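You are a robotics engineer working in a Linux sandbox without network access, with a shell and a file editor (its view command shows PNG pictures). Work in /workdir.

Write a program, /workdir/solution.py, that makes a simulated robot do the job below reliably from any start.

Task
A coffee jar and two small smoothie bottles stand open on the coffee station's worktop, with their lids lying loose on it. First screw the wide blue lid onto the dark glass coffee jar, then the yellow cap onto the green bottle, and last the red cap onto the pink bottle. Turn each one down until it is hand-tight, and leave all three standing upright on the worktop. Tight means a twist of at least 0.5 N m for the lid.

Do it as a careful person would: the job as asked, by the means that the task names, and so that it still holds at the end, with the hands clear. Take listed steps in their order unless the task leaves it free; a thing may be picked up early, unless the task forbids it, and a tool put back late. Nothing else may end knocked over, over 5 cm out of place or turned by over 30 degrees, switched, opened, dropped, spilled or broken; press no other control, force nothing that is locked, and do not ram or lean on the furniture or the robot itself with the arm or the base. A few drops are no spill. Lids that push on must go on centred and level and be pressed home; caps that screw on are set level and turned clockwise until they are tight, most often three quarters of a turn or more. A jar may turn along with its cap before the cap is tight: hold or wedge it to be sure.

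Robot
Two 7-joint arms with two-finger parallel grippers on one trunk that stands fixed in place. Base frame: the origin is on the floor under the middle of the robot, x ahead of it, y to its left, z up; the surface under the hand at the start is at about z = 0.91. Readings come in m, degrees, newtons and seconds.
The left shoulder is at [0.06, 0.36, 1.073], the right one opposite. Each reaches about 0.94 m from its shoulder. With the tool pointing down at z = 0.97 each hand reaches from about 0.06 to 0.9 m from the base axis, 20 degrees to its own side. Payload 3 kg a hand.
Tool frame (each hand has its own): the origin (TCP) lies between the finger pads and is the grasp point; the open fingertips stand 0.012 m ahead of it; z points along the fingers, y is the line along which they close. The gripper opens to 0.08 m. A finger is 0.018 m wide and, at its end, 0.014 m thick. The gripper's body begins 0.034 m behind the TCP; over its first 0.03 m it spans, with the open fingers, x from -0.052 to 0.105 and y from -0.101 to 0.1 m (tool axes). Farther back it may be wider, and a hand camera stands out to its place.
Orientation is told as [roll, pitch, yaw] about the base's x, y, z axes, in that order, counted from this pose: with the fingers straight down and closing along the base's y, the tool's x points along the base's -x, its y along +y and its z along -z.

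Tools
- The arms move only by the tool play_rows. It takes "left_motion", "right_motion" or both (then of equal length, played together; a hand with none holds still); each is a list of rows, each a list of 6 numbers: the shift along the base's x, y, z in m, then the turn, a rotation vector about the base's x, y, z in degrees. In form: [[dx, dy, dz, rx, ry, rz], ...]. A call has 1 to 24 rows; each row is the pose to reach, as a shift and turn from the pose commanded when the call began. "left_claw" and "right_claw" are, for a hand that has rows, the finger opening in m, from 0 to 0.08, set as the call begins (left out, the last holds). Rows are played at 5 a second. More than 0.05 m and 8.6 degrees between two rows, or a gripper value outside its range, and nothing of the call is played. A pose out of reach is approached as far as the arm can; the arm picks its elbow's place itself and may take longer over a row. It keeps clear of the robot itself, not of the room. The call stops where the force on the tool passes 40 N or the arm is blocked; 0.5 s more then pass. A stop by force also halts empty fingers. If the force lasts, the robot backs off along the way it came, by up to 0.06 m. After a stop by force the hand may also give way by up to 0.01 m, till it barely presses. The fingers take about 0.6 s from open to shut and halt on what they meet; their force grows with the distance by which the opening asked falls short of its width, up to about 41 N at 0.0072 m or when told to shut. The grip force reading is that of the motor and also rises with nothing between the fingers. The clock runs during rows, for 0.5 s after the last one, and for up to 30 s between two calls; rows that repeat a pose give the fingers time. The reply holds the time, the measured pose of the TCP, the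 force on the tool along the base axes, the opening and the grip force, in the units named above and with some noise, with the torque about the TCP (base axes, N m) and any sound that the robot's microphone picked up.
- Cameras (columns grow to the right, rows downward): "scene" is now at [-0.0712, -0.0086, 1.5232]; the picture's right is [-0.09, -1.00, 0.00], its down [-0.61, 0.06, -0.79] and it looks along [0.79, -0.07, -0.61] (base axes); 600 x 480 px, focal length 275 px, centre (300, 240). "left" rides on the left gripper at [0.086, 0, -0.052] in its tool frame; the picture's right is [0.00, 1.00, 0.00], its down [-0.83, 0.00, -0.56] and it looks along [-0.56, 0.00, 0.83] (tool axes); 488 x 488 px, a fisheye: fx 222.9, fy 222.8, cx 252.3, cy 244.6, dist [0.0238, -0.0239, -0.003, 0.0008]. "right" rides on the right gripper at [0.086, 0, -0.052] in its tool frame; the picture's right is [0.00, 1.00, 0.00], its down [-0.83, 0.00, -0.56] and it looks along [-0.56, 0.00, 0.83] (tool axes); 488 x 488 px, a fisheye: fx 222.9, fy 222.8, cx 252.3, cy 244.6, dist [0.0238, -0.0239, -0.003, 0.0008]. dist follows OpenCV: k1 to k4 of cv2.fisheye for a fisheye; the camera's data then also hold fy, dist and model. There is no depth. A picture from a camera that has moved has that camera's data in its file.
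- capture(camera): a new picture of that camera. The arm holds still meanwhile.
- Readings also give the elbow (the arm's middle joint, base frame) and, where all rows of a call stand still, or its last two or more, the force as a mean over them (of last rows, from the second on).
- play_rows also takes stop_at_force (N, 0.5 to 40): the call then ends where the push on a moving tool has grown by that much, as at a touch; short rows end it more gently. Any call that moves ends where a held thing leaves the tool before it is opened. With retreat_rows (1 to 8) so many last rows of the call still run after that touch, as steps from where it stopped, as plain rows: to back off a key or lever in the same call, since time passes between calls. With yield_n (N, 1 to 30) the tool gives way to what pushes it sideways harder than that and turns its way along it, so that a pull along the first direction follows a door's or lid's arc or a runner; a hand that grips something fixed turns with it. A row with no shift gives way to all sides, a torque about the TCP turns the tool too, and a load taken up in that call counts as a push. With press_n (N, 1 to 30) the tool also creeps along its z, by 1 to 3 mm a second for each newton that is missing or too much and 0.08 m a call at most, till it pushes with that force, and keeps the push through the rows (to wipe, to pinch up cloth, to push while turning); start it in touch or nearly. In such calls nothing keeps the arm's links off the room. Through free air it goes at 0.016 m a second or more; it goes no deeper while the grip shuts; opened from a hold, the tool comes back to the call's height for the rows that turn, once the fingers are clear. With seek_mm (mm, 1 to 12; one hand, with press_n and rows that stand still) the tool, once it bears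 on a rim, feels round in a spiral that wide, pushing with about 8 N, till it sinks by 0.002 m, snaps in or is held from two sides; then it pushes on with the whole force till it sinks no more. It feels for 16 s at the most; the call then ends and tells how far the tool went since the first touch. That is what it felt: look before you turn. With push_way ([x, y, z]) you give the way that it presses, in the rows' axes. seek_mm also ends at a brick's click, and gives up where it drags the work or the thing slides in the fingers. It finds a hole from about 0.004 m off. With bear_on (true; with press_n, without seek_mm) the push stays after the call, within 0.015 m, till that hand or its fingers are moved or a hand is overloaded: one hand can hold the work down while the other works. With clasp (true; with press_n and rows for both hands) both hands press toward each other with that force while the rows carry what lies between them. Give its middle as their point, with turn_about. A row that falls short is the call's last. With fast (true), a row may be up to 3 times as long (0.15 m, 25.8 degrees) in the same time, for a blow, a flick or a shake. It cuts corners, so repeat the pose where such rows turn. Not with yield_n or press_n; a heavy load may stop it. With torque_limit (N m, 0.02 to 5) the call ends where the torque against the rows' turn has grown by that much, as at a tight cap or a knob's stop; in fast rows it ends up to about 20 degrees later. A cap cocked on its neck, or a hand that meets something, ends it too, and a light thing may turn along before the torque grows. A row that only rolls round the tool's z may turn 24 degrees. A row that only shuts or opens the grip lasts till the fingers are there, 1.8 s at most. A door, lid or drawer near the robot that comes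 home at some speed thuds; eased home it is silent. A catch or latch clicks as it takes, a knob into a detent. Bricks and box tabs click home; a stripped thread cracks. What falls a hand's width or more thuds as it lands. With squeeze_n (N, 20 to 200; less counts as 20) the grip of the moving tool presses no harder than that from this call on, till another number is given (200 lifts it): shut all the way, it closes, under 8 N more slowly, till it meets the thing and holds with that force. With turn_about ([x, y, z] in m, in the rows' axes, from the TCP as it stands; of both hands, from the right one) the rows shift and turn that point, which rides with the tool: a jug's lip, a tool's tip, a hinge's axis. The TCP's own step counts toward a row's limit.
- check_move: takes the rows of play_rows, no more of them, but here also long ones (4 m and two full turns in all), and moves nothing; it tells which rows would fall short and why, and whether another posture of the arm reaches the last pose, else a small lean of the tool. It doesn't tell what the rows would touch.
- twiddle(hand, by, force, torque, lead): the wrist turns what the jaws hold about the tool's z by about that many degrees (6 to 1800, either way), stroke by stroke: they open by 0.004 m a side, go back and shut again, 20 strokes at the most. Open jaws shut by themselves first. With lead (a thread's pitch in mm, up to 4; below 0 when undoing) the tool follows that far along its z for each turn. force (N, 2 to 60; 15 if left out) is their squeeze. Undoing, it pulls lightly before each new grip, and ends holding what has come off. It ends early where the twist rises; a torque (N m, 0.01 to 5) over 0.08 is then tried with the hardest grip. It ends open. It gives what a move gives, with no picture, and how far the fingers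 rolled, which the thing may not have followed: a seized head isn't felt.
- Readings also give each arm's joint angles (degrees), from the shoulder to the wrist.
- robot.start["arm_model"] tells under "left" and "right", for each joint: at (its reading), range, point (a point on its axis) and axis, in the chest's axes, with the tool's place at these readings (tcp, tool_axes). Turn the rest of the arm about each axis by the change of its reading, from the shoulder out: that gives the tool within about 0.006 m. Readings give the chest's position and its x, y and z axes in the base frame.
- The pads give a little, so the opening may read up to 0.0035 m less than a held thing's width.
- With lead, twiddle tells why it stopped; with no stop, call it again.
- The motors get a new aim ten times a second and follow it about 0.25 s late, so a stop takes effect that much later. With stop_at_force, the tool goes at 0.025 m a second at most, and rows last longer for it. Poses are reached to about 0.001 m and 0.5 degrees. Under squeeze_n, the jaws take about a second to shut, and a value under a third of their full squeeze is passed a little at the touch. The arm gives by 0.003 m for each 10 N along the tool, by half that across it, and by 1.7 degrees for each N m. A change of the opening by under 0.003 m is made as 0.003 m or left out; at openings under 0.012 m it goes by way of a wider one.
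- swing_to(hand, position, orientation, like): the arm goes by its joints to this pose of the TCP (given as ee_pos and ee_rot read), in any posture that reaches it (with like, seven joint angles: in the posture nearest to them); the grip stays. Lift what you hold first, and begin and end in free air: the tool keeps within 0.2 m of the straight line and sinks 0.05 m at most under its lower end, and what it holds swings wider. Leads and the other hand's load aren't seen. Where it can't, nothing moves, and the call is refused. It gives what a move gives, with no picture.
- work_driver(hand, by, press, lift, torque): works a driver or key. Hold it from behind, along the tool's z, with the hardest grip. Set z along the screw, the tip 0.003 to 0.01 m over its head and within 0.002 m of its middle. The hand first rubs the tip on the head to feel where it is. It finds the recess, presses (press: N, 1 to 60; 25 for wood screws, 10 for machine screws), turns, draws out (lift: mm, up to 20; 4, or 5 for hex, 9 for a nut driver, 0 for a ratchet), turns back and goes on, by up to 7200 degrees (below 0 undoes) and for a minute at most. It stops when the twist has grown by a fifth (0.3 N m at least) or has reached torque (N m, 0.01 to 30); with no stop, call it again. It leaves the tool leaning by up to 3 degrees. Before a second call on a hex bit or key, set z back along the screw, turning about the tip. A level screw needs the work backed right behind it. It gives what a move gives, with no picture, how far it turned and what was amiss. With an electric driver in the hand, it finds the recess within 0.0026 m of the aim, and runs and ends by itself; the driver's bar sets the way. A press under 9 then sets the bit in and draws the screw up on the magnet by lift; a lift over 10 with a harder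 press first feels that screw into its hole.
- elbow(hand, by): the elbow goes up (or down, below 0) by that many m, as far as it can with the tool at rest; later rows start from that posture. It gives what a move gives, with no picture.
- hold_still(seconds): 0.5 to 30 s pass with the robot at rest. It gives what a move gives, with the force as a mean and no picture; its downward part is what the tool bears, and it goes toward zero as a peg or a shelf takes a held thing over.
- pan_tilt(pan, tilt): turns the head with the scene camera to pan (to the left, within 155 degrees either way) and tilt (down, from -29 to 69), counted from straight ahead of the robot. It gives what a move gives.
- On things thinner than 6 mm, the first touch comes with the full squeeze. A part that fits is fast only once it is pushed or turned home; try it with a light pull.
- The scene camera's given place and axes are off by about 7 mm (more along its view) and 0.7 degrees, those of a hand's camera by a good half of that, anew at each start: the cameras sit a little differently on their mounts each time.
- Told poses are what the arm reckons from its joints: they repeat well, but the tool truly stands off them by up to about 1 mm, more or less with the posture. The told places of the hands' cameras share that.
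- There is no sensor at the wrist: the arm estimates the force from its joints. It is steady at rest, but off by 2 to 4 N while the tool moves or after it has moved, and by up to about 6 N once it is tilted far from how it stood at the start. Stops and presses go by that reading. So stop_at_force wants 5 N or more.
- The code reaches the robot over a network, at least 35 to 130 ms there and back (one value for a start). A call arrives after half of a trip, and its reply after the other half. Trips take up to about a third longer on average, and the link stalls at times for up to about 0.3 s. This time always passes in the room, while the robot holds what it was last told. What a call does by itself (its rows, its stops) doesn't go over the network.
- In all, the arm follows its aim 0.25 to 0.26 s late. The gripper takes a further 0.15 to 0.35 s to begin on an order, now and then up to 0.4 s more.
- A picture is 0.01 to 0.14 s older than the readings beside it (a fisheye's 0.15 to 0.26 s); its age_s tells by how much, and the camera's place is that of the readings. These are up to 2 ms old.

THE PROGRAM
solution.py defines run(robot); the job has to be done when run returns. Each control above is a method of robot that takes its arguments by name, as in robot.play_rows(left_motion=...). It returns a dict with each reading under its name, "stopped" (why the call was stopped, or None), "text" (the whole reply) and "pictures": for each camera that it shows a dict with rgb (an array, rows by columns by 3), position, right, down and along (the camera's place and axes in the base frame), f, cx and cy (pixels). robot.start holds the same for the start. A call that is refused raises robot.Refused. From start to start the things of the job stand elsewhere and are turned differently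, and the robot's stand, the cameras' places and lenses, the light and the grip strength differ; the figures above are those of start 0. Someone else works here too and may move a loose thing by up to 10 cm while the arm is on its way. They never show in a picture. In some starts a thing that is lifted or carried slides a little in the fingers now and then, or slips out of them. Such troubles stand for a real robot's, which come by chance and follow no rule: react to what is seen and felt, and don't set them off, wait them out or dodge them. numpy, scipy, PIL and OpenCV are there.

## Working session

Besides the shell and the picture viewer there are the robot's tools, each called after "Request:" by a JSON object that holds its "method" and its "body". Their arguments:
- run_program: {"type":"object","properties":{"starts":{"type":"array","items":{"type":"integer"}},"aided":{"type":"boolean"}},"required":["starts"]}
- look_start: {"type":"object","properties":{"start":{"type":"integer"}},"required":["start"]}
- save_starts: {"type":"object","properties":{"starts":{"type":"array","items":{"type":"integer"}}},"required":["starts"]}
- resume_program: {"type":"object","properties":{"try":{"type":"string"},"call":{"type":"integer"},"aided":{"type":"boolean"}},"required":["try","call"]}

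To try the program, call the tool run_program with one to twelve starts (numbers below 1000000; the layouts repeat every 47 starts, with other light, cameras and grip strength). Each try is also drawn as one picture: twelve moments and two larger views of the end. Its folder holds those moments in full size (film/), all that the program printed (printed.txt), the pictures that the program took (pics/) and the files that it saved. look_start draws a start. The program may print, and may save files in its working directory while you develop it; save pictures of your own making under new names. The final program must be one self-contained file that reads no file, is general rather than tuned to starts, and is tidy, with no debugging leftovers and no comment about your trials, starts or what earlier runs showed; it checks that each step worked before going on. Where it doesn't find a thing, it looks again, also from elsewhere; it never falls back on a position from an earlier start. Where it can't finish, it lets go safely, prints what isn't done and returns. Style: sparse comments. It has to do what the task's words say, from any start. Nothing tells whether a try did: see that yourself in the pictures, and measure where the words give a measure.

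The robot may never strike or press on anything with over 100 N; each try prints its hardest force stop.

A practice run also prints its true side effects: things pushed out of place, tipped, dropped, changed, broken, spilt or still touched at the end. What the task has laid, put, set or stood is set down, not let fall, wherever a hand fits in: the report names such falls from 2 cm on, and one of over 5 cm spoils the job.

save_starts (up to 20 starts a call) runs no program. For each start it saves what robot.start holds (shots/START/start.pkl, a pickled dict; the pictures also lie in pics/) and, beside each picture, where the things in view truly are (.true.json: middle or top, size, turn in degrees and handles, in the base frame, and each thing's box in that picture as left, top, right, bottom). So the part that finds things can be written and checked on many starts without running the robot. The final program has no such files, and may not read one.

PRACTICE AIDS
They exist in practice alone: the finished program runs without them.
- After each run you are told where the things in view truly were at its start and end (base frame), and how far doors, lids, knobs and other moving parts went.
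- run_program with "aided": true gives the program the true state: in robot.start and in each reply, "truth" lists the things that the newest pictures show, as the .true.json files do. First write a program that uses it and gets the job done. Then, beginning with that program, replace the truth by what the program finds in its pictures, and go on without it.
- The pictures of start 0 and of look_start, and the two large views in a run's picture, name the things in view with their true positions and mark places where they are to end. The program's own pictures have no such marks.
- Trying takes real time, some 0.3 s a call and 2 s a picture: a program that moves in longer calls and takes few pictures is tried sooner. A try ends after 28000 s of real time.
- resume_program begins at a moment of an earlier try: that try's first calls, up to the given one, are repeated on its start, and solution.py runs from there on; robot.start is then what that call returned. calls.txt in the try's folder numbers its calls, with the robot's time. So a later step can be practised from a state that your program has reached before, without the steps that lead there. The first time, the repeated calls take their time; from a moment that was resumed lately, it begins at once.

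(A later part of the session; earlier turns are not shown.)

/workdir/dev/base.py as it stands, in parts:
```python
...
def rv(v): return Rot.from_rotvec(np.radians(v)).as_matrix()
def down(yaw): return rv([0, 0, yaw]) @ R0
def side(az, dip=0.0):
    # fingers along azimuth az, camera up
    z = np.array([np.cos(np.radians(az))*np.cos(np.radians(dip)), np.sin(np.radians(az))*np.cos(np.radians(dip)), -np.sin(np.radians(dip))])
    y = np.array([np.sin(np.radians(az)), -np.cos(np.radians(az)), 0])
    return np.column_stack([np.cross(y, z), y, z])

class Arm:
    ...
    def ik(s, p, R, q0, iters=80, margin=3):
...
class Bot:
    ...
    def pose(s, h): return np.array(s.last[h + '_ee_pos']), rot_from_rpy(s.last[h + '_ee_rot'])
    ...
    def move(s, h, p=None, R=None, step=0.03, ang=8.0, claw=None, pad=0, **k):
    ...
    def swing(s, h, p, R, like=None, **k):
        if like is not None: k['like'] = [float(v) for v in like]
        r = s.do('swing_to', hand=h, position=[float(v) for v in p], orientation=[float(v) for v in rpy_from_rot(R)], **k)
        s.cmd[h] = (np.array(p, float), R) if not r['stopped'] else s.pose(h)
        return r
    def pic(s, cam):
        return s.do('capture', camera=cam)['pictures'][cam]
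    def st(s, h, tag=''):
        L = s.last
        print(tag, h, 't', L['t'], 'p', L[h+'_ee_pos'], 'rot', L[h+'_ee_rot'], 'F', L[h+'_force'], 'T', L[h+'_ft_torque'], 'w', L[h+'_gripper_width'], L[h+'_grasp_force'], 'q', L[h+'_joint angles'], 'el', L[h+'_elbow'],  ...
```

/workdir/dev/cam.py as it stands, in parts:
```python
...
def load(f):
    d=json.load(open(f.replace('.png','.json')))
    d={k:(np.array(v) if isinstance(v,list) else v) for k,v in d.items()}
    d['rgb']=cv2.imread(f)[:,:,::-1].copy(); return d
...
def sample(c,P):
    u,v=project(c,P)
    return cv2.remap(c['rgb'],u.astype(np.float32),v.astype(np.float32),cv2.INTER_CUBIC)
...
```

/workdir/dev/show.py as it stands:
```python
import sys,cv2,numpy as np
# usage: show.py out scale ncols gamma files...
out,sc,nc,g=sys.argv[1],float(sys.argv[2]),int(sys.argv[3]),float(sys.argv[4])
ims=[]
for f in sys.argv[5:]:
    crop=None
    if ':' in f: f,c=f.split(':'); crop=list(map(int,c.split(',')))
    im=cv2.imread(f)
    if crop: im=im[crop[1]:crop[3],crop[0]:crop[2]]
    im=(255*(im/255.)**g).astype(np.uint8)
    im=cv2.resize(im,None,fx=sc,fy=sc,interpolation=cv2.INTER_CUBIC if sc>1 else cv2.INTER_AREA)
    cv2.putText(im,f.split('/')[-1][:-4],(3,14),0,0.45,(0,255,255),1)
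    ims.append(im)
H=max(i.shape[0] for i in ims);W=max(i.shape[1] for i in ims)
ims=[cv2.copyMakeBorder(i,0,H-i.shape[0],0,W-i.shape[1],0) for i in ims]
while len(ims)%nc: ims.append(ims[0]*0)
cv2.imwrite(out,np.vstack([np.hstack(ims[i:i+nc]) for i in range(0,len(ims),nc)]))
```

View /workdir/runs/005_start30/film.png

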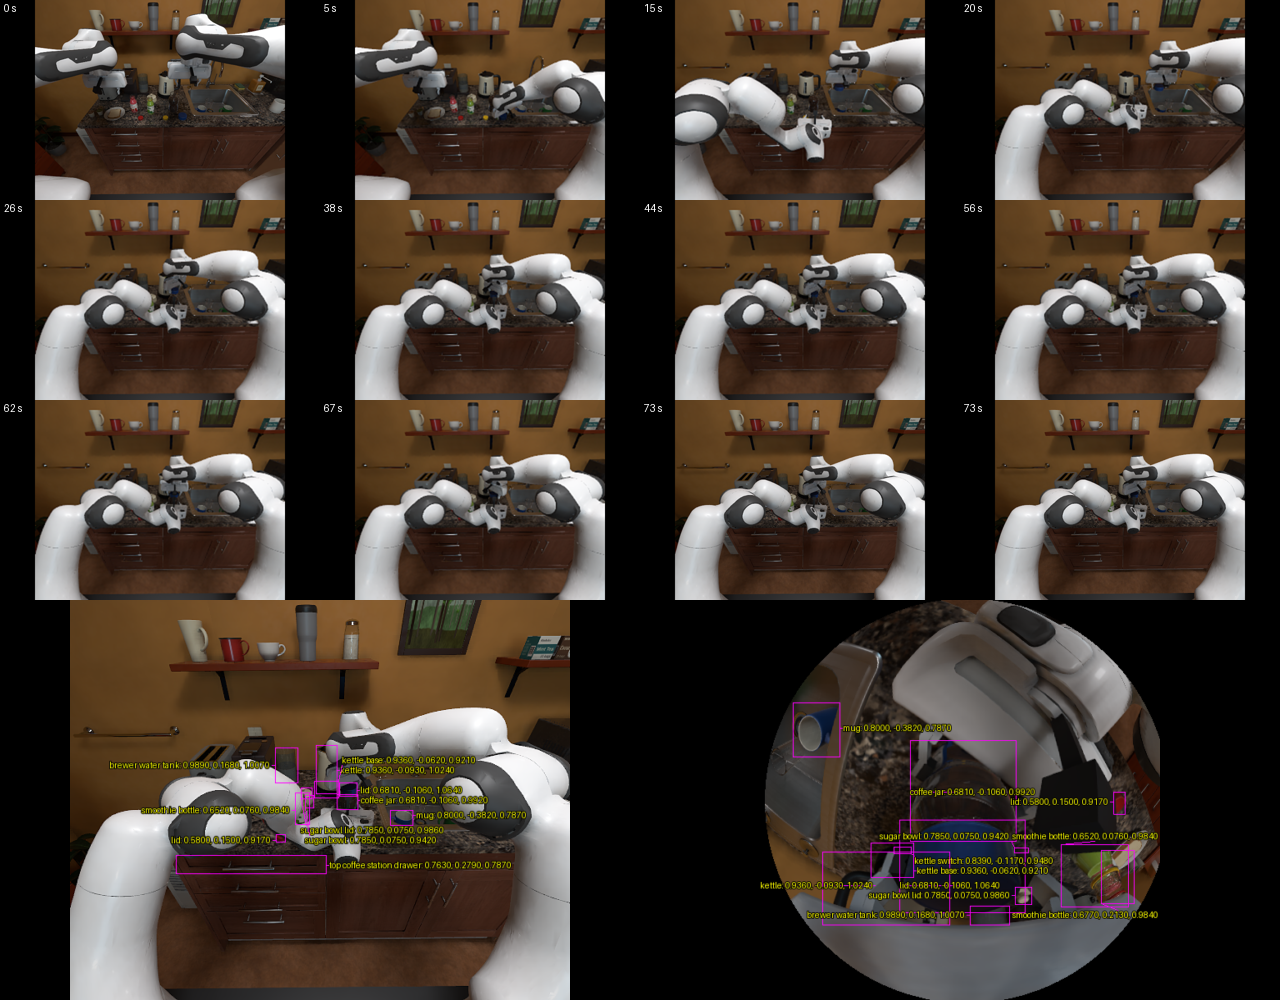

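```bash
cd /workdir; cat >> dev/base.py <<'E'

def tr(b, cam='scene', tag='', near=None):
    r = b.r.capture(camera=cam)
    print('  TRUTH', tag, [(t['name'][:3], t['centre'], t['yaw'], t['tilt']) for t in r['truth'] if t['name'] in ('lid', 'coffee jar', 'smoothie bottle') and (near is None or np.hypot(*(np.array(t['centre'][:2]) - near)) < 0.05)])
def _st(s, h, tag=''):
    L = s.last
    print(tag, h[0], 't', L['t'], 'p', L[h+'_ee_pos'], 'rot', L[h+'_ee_rot'], 'F', L[h+'_force'], 'T', L[h+'_ft_torque'], 'w', L[h+'_gripper_width'], L[h+'_grasp_force'], 'STOP' if L['stopped'] else '', [l for l in L['text'].split('\n') if 'sound' in l or 'hear' in l or 'micro' in l])
Bot.st = _st
import warnings; warnings.simplefilter('ignore')
E
cat > dev/e3.py <<'E'

def run(robot):
    b = Bot(robot)
    J = np.array([0.681, -0.106]); L = np.array([0.59, -0.17]); Z = 0.91
    A = Arm(robot.start, 'left')
    az = -5; u = np.array([np.cos(np.radians(az)), np.sin(np.radians(az))])
    b.move('right', np.r_[J, 1.15], down(0))
    for h in [0.165, 0.155, 0.148, 0.142, 0.137]:
        b.move('right', np.r_[J, Z + h], step=0.005, stop_at_force=6)
        b.move('right', claw=0.0, pad=3); b.st('right', 'neck %.3f' % h)
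        b.move('right', claw=0.08, pad=3)
    b.move('right', np.r_[J, 1.15]); 
    b.move('right', np.r_[J + [-0.05, -0.2], 1.2]); 
    p = np.r_[J - 0.2*u, 1.02]
    q = A.ik(p, side(az), [20, 20, 20, 120, -130, 60, 0])
    r = b.swing('left', p, side(az), like=q); b.st('left')
    b.move('left', np.r_[J - 0.07*u, Z + 0.072])
    b.move('left', np.r_[J - 0.006*u, Z + 0.072], step=0.01, stop_at_force=8)
    for h in [0.062, 0.072, 0.082, 0.092, 0.102, 0.112, 0.122, 0.132, 0.142]:
        b.move('left', np.r_[J - 0.006*u, Z + h], step=0.005, stop_at_force=6)
        b.move('left', claw=0.0, pad=3); b.st('left', 'side %.3f' % h)
        b.move('left', claw=0.08, pad=3)
    tr(b, 'left', near=J)
    b.move('left', np.r_[J - 0.006*u, Z + 0.075], step=0.005, stop_at_force=6)
    for d in [-0.012, -0.009, -0.003, 0.0, 0.003]:
        b.move('left', np.r_[J + d*u, Z + 0.075], step=0.005, stop_at_force=6)
        b.move('left', claw=0.0, pad=3); b.st('left', 'depth %.3f' % d)
        b.move('left', claw=0.08, pad=3)
        tr(b, 'left', near=J)
    b.move('left', np.r_[J - 0.1*u, Z + 0.075])
    b.move('left', np.r_[J - 0.1*u, Z + 0.03], step=0.005, stop_at_force=6); b.st('left', 'lowest'); b.pic('scene')
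E
cat dev/base.py dev/e3.py > solution.py
```

```text
(no output)
```

Request:
{"method": "run_program", "body": {"starts": [30], "aided": true}}

```text
start 30: the program ran to its end; ended at 112 s after 73 calls; force stops 0; side effects: none; picture: runs/006_start30/film.png
truly, at the start (base frame, m): coffee jar middle [0.681, -0.106, 0.991], turned 92.0 degrees; smoothie bottle middle [0.652, 0.076, 0.984], turned -131.0 degrees; smoothie bottle middle [0.677, 0.213, 0.984], turned -107.0 degrees; lid middle [0.58, 0.15, 0.917], turned 90.0 degrees; slice of bread middle [0.626, 0.36, 0.923]; lid middle [0.59, -0.17, 0.923], turned 90.0 degrees; side plate middle [0.625, 0.36, 0.92], turned 90.0 degrees; lid middle [0.58, -0.04, 0.917], turned 90.0 degrees; coffee pod middle [0.64, 0.48, 0.928], turned -90.0 degrees; pod coffee brewer lid middle [0.866, 0.295, 1.156], turned to -0.0 degrees (shut 0.0, open 100.0); coffee pod middle [0.62, 0.54, 0.928], turned -90.0 degrees
truly, at the end (base frame, m): coffee jar middle [0.687, -0.107, 0.991], turned 94.0 degrees; smoothie bottle middle [0.652, 0.076, 0.984], turned -131.0 degrees; smoothie bottle middle [0.677, 0.213, 0.984], turned -107.0 degrees; lid middle [0.58, -0.04, 0.917], turned 90.0 degrees; lid middle [0.59, -0.17, 0.923], turned 90.0 degrees; lid middle [0.58, 0.15, 0.917], turned 90.0 degrees; kettle switch middle [0.839, -0.117, 0.948], turned to 0.0 degrees (shut 0.0, open 14.0); sugar bowl lid middle [0.785, 0.075, 0.986], turned 90.0 degrees; sugar bowl middle [0.785, 0.075, 0.942], turned 90.0 degrees; kettle middle [0.936, -0.093, 1.024], turned -90.0 degrees; kettle base middle [0.936, -0.062, 0.921], turned -90.0 degrees; kettle lid middle [0.937, -0.065, 1.125],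 turned to -0.0 degrees (shut 0.0, open 82.0); mug middle [0.8, -0.382, 0.787], turned 90.0 degrees; tap spout middle [0.988, -0.523, 1.182], turned to 0.0 degrees (shut 0.0, open 60.0)
truly, parts that move: pod coffee brewer lid turns from 0 (shut) to 100 (open) degrees: -0 at the start, -0 to -0 on the way, -0 at the end; kettle switch turns from 0 (shut) to 14 (open) degrees: 0 at the start, 0 to 0 on the way, 0 at the end; kettle lid turns from 0 (shut) to 82 (open) degrees: -0 at the start, -0 to -0 on the way, -0 at the end; tap spout turns from 0 (shut) to 60 (open) degrees: 0 at the start, 0 to 0 on the way, 0 at the end; top coffee station drawer slides from 0 (shut) to 475 (open) mm: 0 at the start, 0 to 0 on the way, 0 at the end
99 0.1  []
side 0.062 l t 44.0 p [0.6752, -0.1055, 0.9721] rot [110.7, 90.0, -74.3] F [-0.2, -2.3, 2.4] T [-0.28, 0.24, 0.22] w 0.0734 43.5  []
side 0.072 l t 48.5 p [0.675, -0.1054, 0.9819] rot [108.3, 90.0, -76.8] F [-0.5, -2.2, 1.9] T [-0.21, 0.18, -0.06] w 0.0756 44.0  []
side 0.082 l t 53.1 p [0.6749, -0.1055, 0.9919] rot [105.5, 90.0, -79.5] F [-0.3, -1.5, 2.7] T [-0.27, 0.13, -0.06] w 0.0788 43.6  []
side 0.092 l t 57.8 p [0.6749, -0.1052, 1.0023] rot [111.5, 90.0, -73.5] F [-0.2, -0.8, 2.0] T [-0.36, 0.19, -0.14] w 0.0788 44.3  []
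side 0.102 l t 62.3 p [0.6746, -0.1052, 1.0113] rot [98.2, 90.0, -86.8] F [-1.2, -1.0, 1.3] T [-0.35, 0.14, -0.19] w 0.0788 44.3  []
side 0.112 l t 66.7 p [0.6751, -0.1053, 1.0217] rot [103.4, 89.8, -81.6] F [-1.0, 0.3, 1.0] T [-0.25, 0.07, -0.27] w 0.0788 43.7  []
side 0.122 l t 71.7 p [0.6751, -0.1052, 1.0325] rot [128.0, 90.0, -57.0] F [-0.1, -0.4, 1.4] T [-0.39, 0.13, -0.19] w 0.0767 43.6  []
side 0.132 l t 76.2 p [0.6752, -0.1053, 1.0417] rot [119.9, 90.0, -65.1] F [0.5, -1.0, 1.7] T [-0.35, 0.15, -0.31] w 0.0698 43.4  []
side 0.142 l t 81.1 p [0.6748, -0.1052, 1.0522] rot [122.9, 89.9, -62.1] F [0.3, 0.1, 1.6] T [-0.38, 0.18, -0.35] w 0.0619 43.3  []
  TRUTH  [('cof', [0.681, -0.106, 0.991], 93.0, 0)]
depth -0.012 l t 89.4 p [0.6688, -0.1048, 0.9845] rot [126.5, 89.8, -58.4] F [-0.3, -0.9, 1.3] T [-0.3, 0.16, 0.02] w 0.0756 44.0  []
  TRUTH  [('cof', [0.681, -0.106, 0.991], 93.0, 0)]
depth -0.009 l t 93.9 p [0.672, -0.1051, 0.9848] rot [124.9, 89.8, -60.1] F [-0.2, -1.9, 1.6] T [-0.29, 0.25, 0.03] w 0.076 43.8  []
  TRUTH  [('cof', [0.681, -0.106, 0.991], 93.0, 0)]
depth -0.003 l t 98.3 p [0.6772, -0.1058, 0.9855] rot [155.9, 89.7, -28.9] F [-3.8, -2.3, 3.8] T [-0.22, 0.17, 0.1] w 0.0767 44.1  []
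  TRUTH  [('cof', [0.683, -0.106, 0.991], 93.0, 0)]
depth 0.000 l t 102.4 p [0.6805, -0.106, 0.9855] rot [27.7, 89.8, -157.3] F [-3.6, -2.5, 2.4] T [-0.28, 0.27, 0.09] w 0.0763 44.2  []
  TRUTH  [('cof', [0.685, -0.106, 0.992], 93.0, 0)]
depth 0.003 l t 106.5 p [0.6839, -0.1065, 0.9853] rot [146.8, 90.0, -38.1] F [-3.6, -1.4, 1.8] T [-0.32, 0.29, -0.07] w 0.0763 43.5  []
  TRUTH  [('cof', [0.688, -0.107, 0.992], 94.0, 1)]
STOP play_rows stopped in row 6 (left hand): the force on the tool changed by as much as was asked; the commanded pose now lies on the row's line, as far along as the tool got
lowest l t 111.4 p [0.5812, -0.0972, 0.962] rot [57.6, 90.0, -127.4] F [0.5, 0.0, 2.1] T [-0.28, 0.11, -0.16] w 0.0799 0.0 STOP []
```

```bash
cd /workdir; grep neck runs/006_start30/printed.txt | cut -c1-170; cd runs/005_start30/pics; ls; python3 /workdir/dev/show.py /workdir/dev/m.png 1.2 3 0.7 $(ls *_left.png *_right.png | grep -v ^000 | sed -n '2,7p')
```

```text
neck 0.165 r t 7.9 p [0.6814, -0.1059, 1.0752] rot [0.0, 0.0, 0.0] F [-0.5, 0.2, 2.9] T [0.14, 0.01, 0.04] w 0.0594 43.9  []
neck 0.155 r t 12.8 p [0.6815, -0.1057, 1.0652] rot [-0.1, 0.0, 0.0] F [1.0, -0.8, 0.0] T [0.16, 0.07, -0.05] w 0.0598 44.4  []
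neck 0.148 r t 17.5 p [0.6815, -0.1058, 1.0585] rot [-0.1, 0.0, 0.0] F [-0.3, -0.4, -0.2] T [0.17, -0.16, -0.08] w 0.0605 43.7  []
neck 0.142 r t 22.2 p [0.6817, -0.1058, 1.0524] rot [-0.1, 0.0, 0.0] F [1.1, 0.2, 3.0] T [0.04, 0.18, 0.09] w 0.0648 43.8  []
neck 0.137 r t 26.7 p [0.6812, -0.106, 1.0471] rot [0.0, 0.0, 0.0] F [1.5, -2.5, -0.5] T [0.37, 0.07, 0.01] w 0.0688 44.6  []
000_left.json
000_left.png
000_right.json
000_right.png
000_scene.json
000_scene.png
007_scene.json
007_scene.png
013_left.json
013_left.png
016_left.json
016_left.png
020_left.json
020_left.png
021_right.json
021_right.png
023_left.json
023_left.png
032_left.json
032_left.png
044_left.json
044_left.png
056_left.json
056_left.png
063_left.json
063_left.png
064_right.json
064_right.png
065_scene.json
065_scene.png
```

View /workdir/dev/m.png

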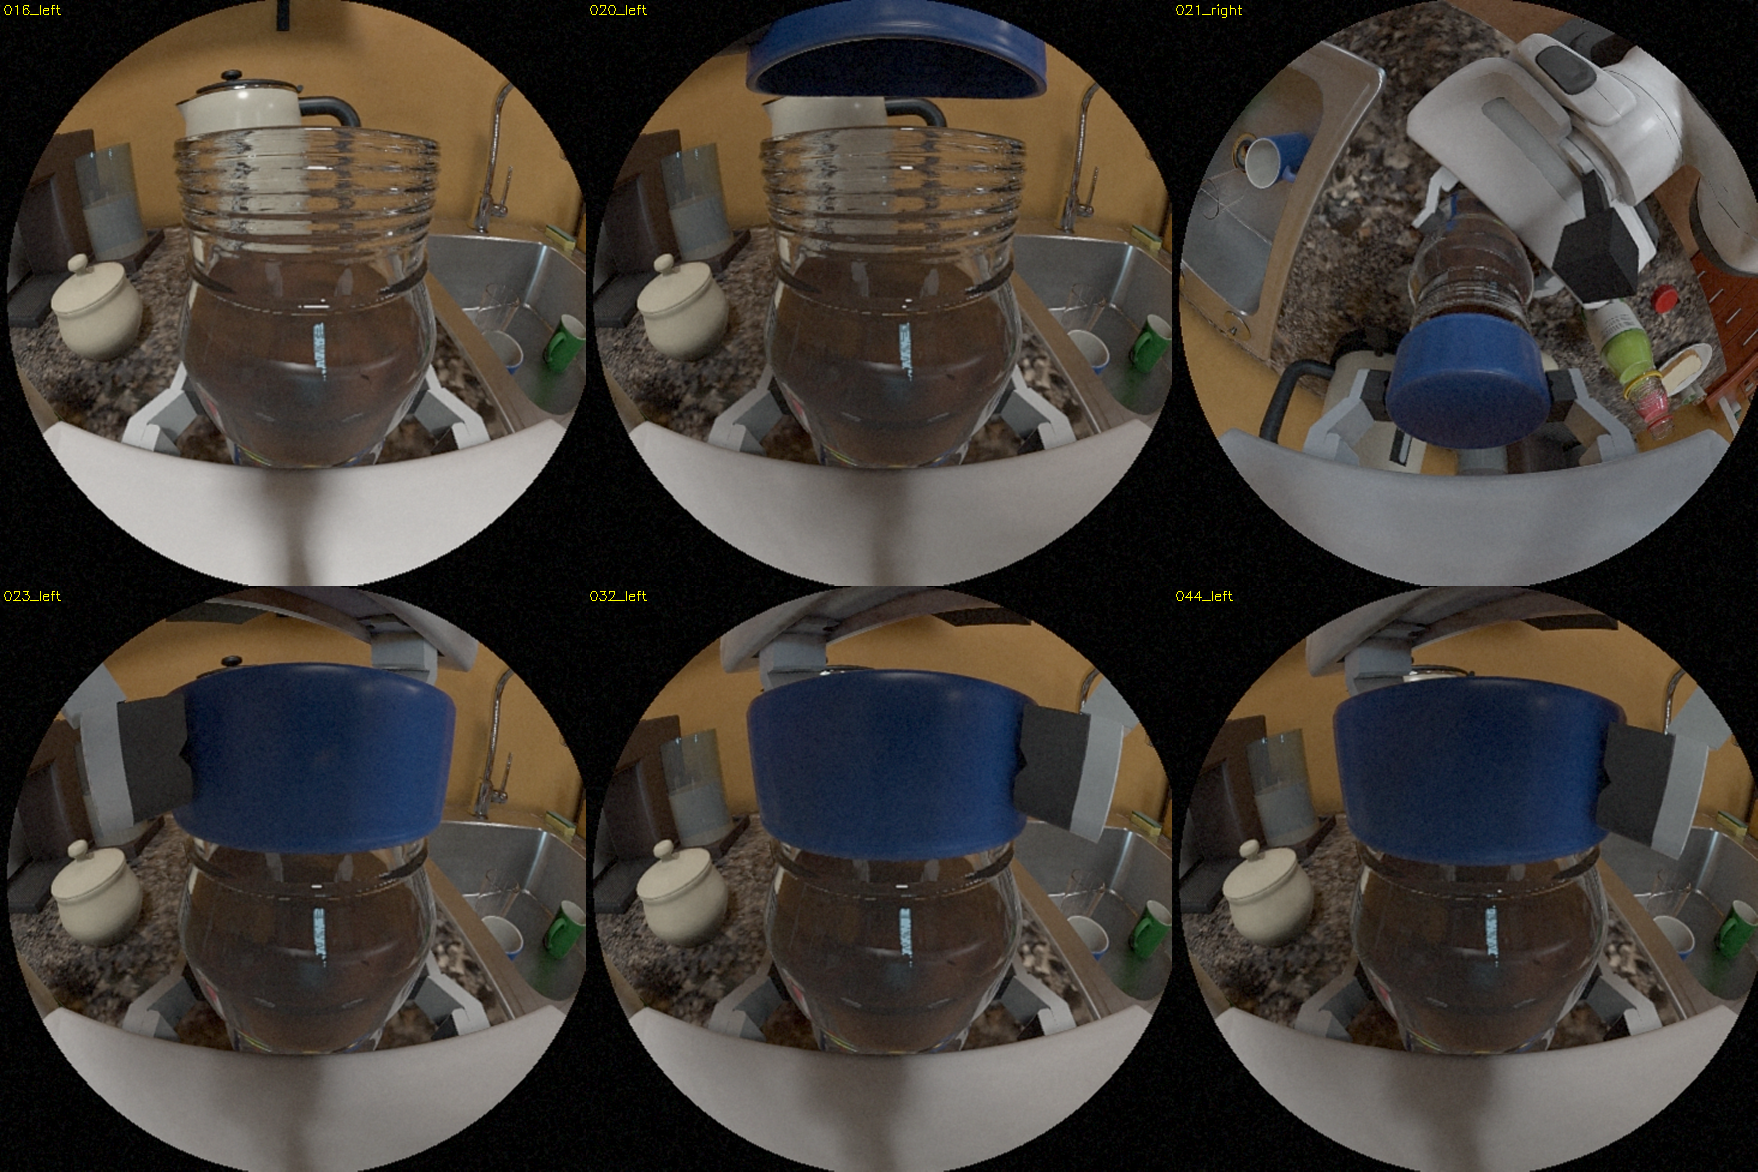

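```bash
cd /workdir; python3 -c "import torch" 2>&1 | tail -1; python3 -c "import sklearn" 2>&1 | tail -1; python3 -c "import matplotlib" 2>&1 | tail -1; python3 - <<'E'
import sys; sys.path.insert(0,'/workdir/dev')
from cam import *
d='/workdir/runs/004_start3/pics/'
ims=[]
for f in ['000_left.png','000_right.png','012_left.png','000_scene.png']:
    c=load(d+f)
    y,x=np.meshgrid(np.arange(0.5,-0.45,-0.001),np.arange(1.05,0.42,-0.001))
    im=sample(c,np.dstack([x,y,0*x+0.91])); im=(255*(im/255.)**0.6).astype(np.uint8)
    for xx in np.arange(0.5,1.01,0.1):
        cv2.putText(im,'%.1f'%xx,(2,int((1.05-xx)*1000)),0,0.4,(255,255,0))
        for yy in np.arange(-0.4,0.5,0.1): cv2.circle(im,(int((0.5-yy)*1000),int((1.05-xx)*1000)),2,(0,255,255),-1)
    for yy in np.arange(-0.4,0.5,0.1): cv2.putText(im,'%.1f'%yy,(int((0.5-yy)*1000),620),0,0.4,(255,255,0))
    ims.append(im)
cv2.imwrite('/workdir/dev/m.png',np.vstack([np.hstack(ims[:2]),np.hstack(ims[2:])])[:,:,::-1])
E
```

```text
ModuleNotFoundError: No module named 'torch'
ModuleNotFoundError: No module named 'sklearn'
ModuleNotFoundError: No module named 'matplotlib'
```

View /workdir/dev/m.png

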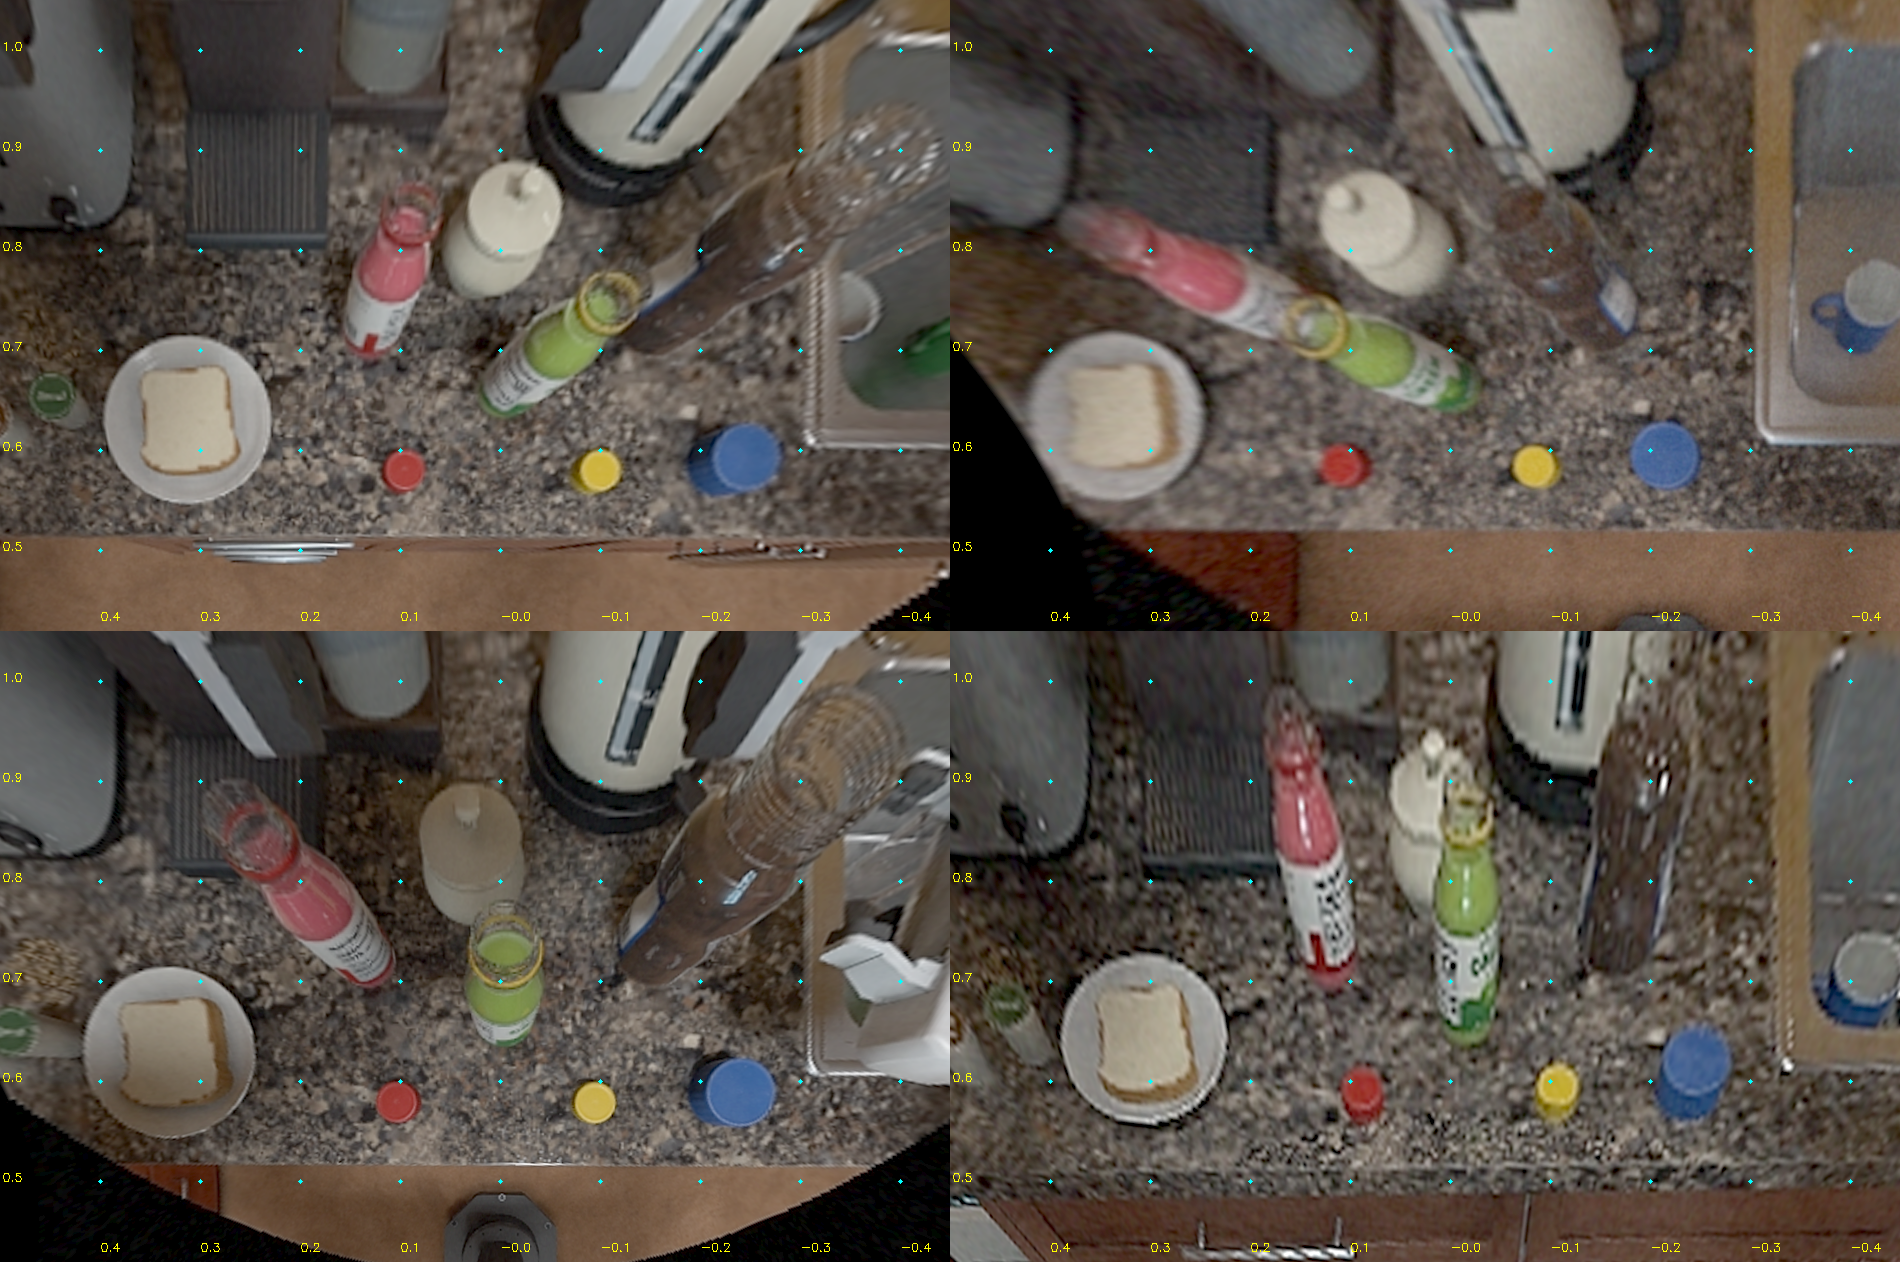

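```bash
cd /workdir; cat > dev/e4.py <<'E'

def run(robot):
    b = Bot(robot)
    J = np.array([0.652, 0.076]); L = np.array([0.58, -0.04]); Z = 0.91
    A = Arm(robot.start, 'left')
    az = 0; u = np.array([1.0, 0])
    b.move('right', np.r_[L, 1.15], down(60))
    b.move('right', np.r_[L, Z + 0.03])
    b.move('right', np.r_[L, Z + 0.005], step=0.003, stop_at_force=6); b.st('right', 'floor')
    b.move('right', np.r_[L, Z + 0.014], step=0.005, pad=2); b.st('right')
    b.move('right', claw=0.0, pad=3); b.st('right', 'grip')
    b.move('right', np.r_[L, 1.15]); b.st('right')
    b.move('right', np.r_[L + [0.0, -0.2], 1.2], down(0))
    tr(b, 'right', near=L + [0, -0.2])
    p = np.r_[0.45, 0.055, 1.02]
    q = A.ik(p, side(az), [20, 20, 20, 120, -130, 60, 0])
    r = b.swing('left', p, side(az), like=q); b.st('left')
    for x in [0.56, 0.59]:
        b.move('left', [x, 0.055, Z + 0.07])
        b.move('left', [x, 0.055, Z + 0.02], step=0.005, stop_at_force=6); b.st('left', 'lowest %.2f' % x)
        b.move('left', [x, 0.055, Z + 0.07])
    b.move('left', np.r_[J - 0.06*u, Z + 0.062])
    b.move('left', np.r_[J - 0.002*u, Z + 0.062], step=0.01, stop_at_force=8); b.st('left')
    b.move('left', claw=0.0, pad=3); b.st('left', 'grip')
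    tr(b, 'left')
    b.move('right', np.r_[J, 1.15], down(0))
    for off in [(0.006, 0), (0.004, 0), (0, 0.004), (0.003, 0), (0, 0.003), (0.002, 0), (0, -0.002), (0, 0)]:
        b.move('right', np.r_[J + off, Z + 0.148 + 0.022], pad=3); b.st('right')
        b.move('right', np.r_[J + off, Z + 0.14], step=0.003, stop_at_force=7); b.st('right', 'touch %s' % (off,)); b.st('left')
        tr(b, 'left', near=J)
        if off != (0, 0): b.move('right', np.r_[J + off, Z + 0.148 + 0.022])
    b.move('right', claw=0.055, pad=3)
    b.move('right', None, down(45), ang=20)
    b.move('right', claw=0.0, pad=3); b.st('right', 'regrip')
    for k in range(8):
        for i in range(9):
            b.move('right', None, rv([0, 0, -10]) @ b.cmd['right'][1], ang=5, press_n=4); 
            L_ = b.last; print('turn', L_['right_ee_pos'], L_['right_ee_rot'][2], L_['right_force'], L_['right_ft_torque'][2], L_['right_gripper_width'], '| left', L_['left_force'], L_['left_ft_torque'][2], L_['stopped'], L_['text'].split('\n')[-1][:80] if 'head pan' not in L_['text'].split('\n')[-1] else '')
        tr(b, 'left', near=J)
        if abs(b.last['left_ft_torque'][2]) > 1.0: break
        z = b.pose('right')[0]
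        b.move('right', claw=0.055, pad=3)
        b.cmd['right'] = b.pose('right')
        b.move('right', z, down(45), ang=20)
        b.move('right', claw=0.0, pad=3); b.st('right', 'regrip')
    print(b.last['text'])
    b.move('right', claw=0.08, pad=3)
    b.move('right', np.r_[J, 1.15])
    b.move('left', claw=0.08, pad=3)
    b.move('left', np.r_[J - 0.1*u, Z + 0.062])
    tr(b, 'left')
E
cat dev/base.py dev/e4.py > solution.py
```

```text
(no output)
```

Request:
{"method": "run_program", "body": {"starts": [30], "aided": true}}

```text
start 30: the program ran to its end; ended at 210 s after 163 calls; force stops 2, the hardest at 63 N; side effects: none; picture: runs/007_start30/film.png
truly, at the start (base frame, m): coffee jar middle [0.681, -0.106, 0.991], turned 92.0 degrees; smoothie bottle middle [0.652, 0.076, 0.984], turned -131.0 degrees; smoothie bottle middle [0.677, 0.213, 0.984], turned -107.0 degrees; lid middle [0.58, 0.15, 0.917], turned 90.0 degrees; slice of bread middle [0.626, 0.36, 0.923]; lid middle [0.59, -0.17, 0.923], turned 90.0 degrees; side plate middle [0.625, 0.36, 0.92], turned 90.0 degrees; lid middle [0.58, -0.04, 0.917], turned 90.0 degrees; coffee pod middle [0.64, 0.48, 0.928], turned -90.0 degrees; pod coffee brewer lid middle [0.866, 0.295, 1.156], turned to -0.0 degrees (shut 0.0, open 100.0); coffee pod middle [0.62, 0.54, 0.928], turned -90.0 degrees
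truly, at the end (base frame, m): coffee jar middle [0.681, -0.106, 0.991], turned 92.0 degrees; smoothie bottle middle [0.652, 0.076, 0.984], turned -136.0 degrees; smoothie bottle middle [0.677, 0.213, 0.984], turned -107.0 degrees; lid middle [0.58, 0.15, 0.917], turned 90.0 degrees; lid middle [0.58, -0.04, 0.917], turned 90.0 degrees; sugar bowl lid middle [0.785, 0.075, 0.986], turned 90.0 degrees; sugar bowl middle [0.785, 0.075, 0.942], turned 90.0 degrees; lid middle [0.59, -0.17, 0.923], turned 90.0 degrees; slice of bread middle [0.626, 0.36, 0.923]; side plate middle [0.625, 0.36, 0.92], turned 90.0 degrees; pod coffee brewer lid middle [0.866, 0.295, 1.156], turned to -0.0 degrees (shut 0.0, open 100.0); kettle lid middle [0.937, -0.065, 1.125], turned to -0.0 degrees (shut 0.0, open 82.0); kettle switch middle [0.839, -0.117, 0.948], turned to 0.0 degrees (shut 0.0, open 14.0); top coffee station drawer middle [0.763, 0.279, 0.787], slid to 0.0 (shut 0.0, open 0.475); kettle middle [0.936, -0.093, 1.024], turned -90.0 degrees; brewer water tank middle [0.989, 0.168, 1.007], turned 90.0 degrees
truly, parts that move: pod coffee brewer lid turns from 0 (shut) to 100 (open) degrees: -0 at the start, -0 to -0 on the way, -0 at the end; kettle switch turns from 0 (shut) to 14 (open) degrees: 0 at the start, 0 to 0 on the way, 0 at the end; kettle lid turns from 0 (shut) to 82 (open) degrees: -0 at the start, -0 to -0 on the way, -0 at the end; top coffee station drawer slides from 0 (shut) to 475 (open) mm: 0 at the start, 0 to 0 on the way, 0 at the end; second coffee station drawer slides from 0 (shut) to 475 (open) mm: 0 at the start, 0 to 0 on the way, 0 at the end
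ft [-1.0, 0.7, 0.8] -0.46 None stops so far: 2, the hardest at 63 N
turn [0.6526, 0.0769, 1.053] 25.2 [0.9, -2.6, 3.6] 0.83 0.032 | left [-1.2, 0.6, 0.2] -0.79 None stops so far: 2, the hardest at 63 N
turn [0.6525, 0.0764, 1.0528] 14.8 [0.3, -3.2, 3.0] 0.79 0.0331 | left [-1.2, 0.2, 0.3] -0.81 None stops so far: 2, the hardest at 63 N
turn [0.6525, 0.0765, 1.0528] 4.0 [0.4, -1.7, 4.3] 0.17 0.0328 | left [-1.2, 0.3, 0.5] -0.29 None stops so far: 2, the hardest at 63 N
turn [0.6526, 0.0761, 1.0527] -4.5 [1.7, -2.5, 4.2] 0.98 0.032 | left [-1.9, 0.9, 0.7] -0.98 None stops so far: 2, the hardest at 63 N
turn [0.6523, 0.0762, 1.0527] -15.2 [-0.5, -2.0, 2.9] 0.61 0.0338 | left [-0.4, 0.7, 0.8] -0.66 None stops so far: 2, the hardest at 63 N
turn [0.6516, 0.0765, 1.0528] -26.0 [-2.0, -2.4, 2.5] 0.39 0.0335 | left [-0.2, 0.1, 0.8] -0.22 None stops so far: 2, the hardest at 63 N
turn [0.6508, 0.0776, 1.0528] -34.8 [-2.2, -2.3, 4.7] 0.92 0.0338 | left [2.8, -1.0, 1.2] -1.04 None stops so far: 2, the hardest at 63 N
turn [0.6513, 0.0769, 1.0527] -45.3 [-1.4, -1.4, 5.5] 0.71 0.0349 | left [-0.2, -0.1, 1.6] -0.77 None stops so far: 2, the hardest at 63 N
  TRUTH  [('smo', [0.652, 0.076, 0.984], -137.0, 0)]
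regrip r t 203.0 p [0.6521, 0.0766, 1.0499] rot [0.0, 0.7, 43.8] F [-2.6, -1.8, 0.1] T [0.1, -0.87, 0.03] w 0.0338 43.9  []
t: 203.0
left_ee_pos: [0.6495, 0.0762, 0.9714]
left_ee_rot: [159.9, 89.8, -20.2]
left_force: [0.0, -1.8, 0.7]
left_mean force: [-0.62, -1.43, 0.55]
left_ft_torque: [-0.22, 0.6, -0.05]
left_gripper_width: 0.0518
left_grasp_force: 44.0
left_joint angles: [19.8, 21.4, 14.2, 128.4, -144.1, 67.4, -21.8]
left_elbow: [0.2321, 0.277, 1.3381]
right_ee_pos: [0.6521, 0.0766, 1.0499]
right_ee_rot: [0.0, 0.7, 43.8]
right_force: [-2.6, -1.8, 0.1]
right_mean force: [-1.87, -1.8, 0.35]
right_ft_torque: [0.1, -0.87, 0.03]
right_gripper_width: 0.0338
right_grasp_force: 43.9
right_joint angles: [27.6, 38.1, 13.5, 66.9, -8.5, 76.6, -3.4]
right_elbow: [0.2801, -0.2241, 1.2721]
right joints allow a turn about the tool's z of: [130.0, -220.0]
chest position: [-0.0001, 0.0, 1.0731]
chest axes: [[1.0, 0.0, -0.0001], [0.0, 1.0, 0.0], [0.0001, 0.0, 1.0]]
head pan, tilt: [0.3, 34.8]
stops so far: 2, the hardest at 63 N
  TRUTH  [('cof', [0.681, -0.106, 0.991], 92.0, 0), ('smo', [0.652, 0.076, 0.984], -136.0, 0), ('smo', [0.677, 0.213, 0.984], -107.0, 0), ('lid', [0.58, 0.15, 0.917], 90.0, 0), ('lid', [0.58, -0.04, 0.917], 90.0, 0), ('lid', [0.59, -0.17, 0.923], 90.0, 0)]
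```

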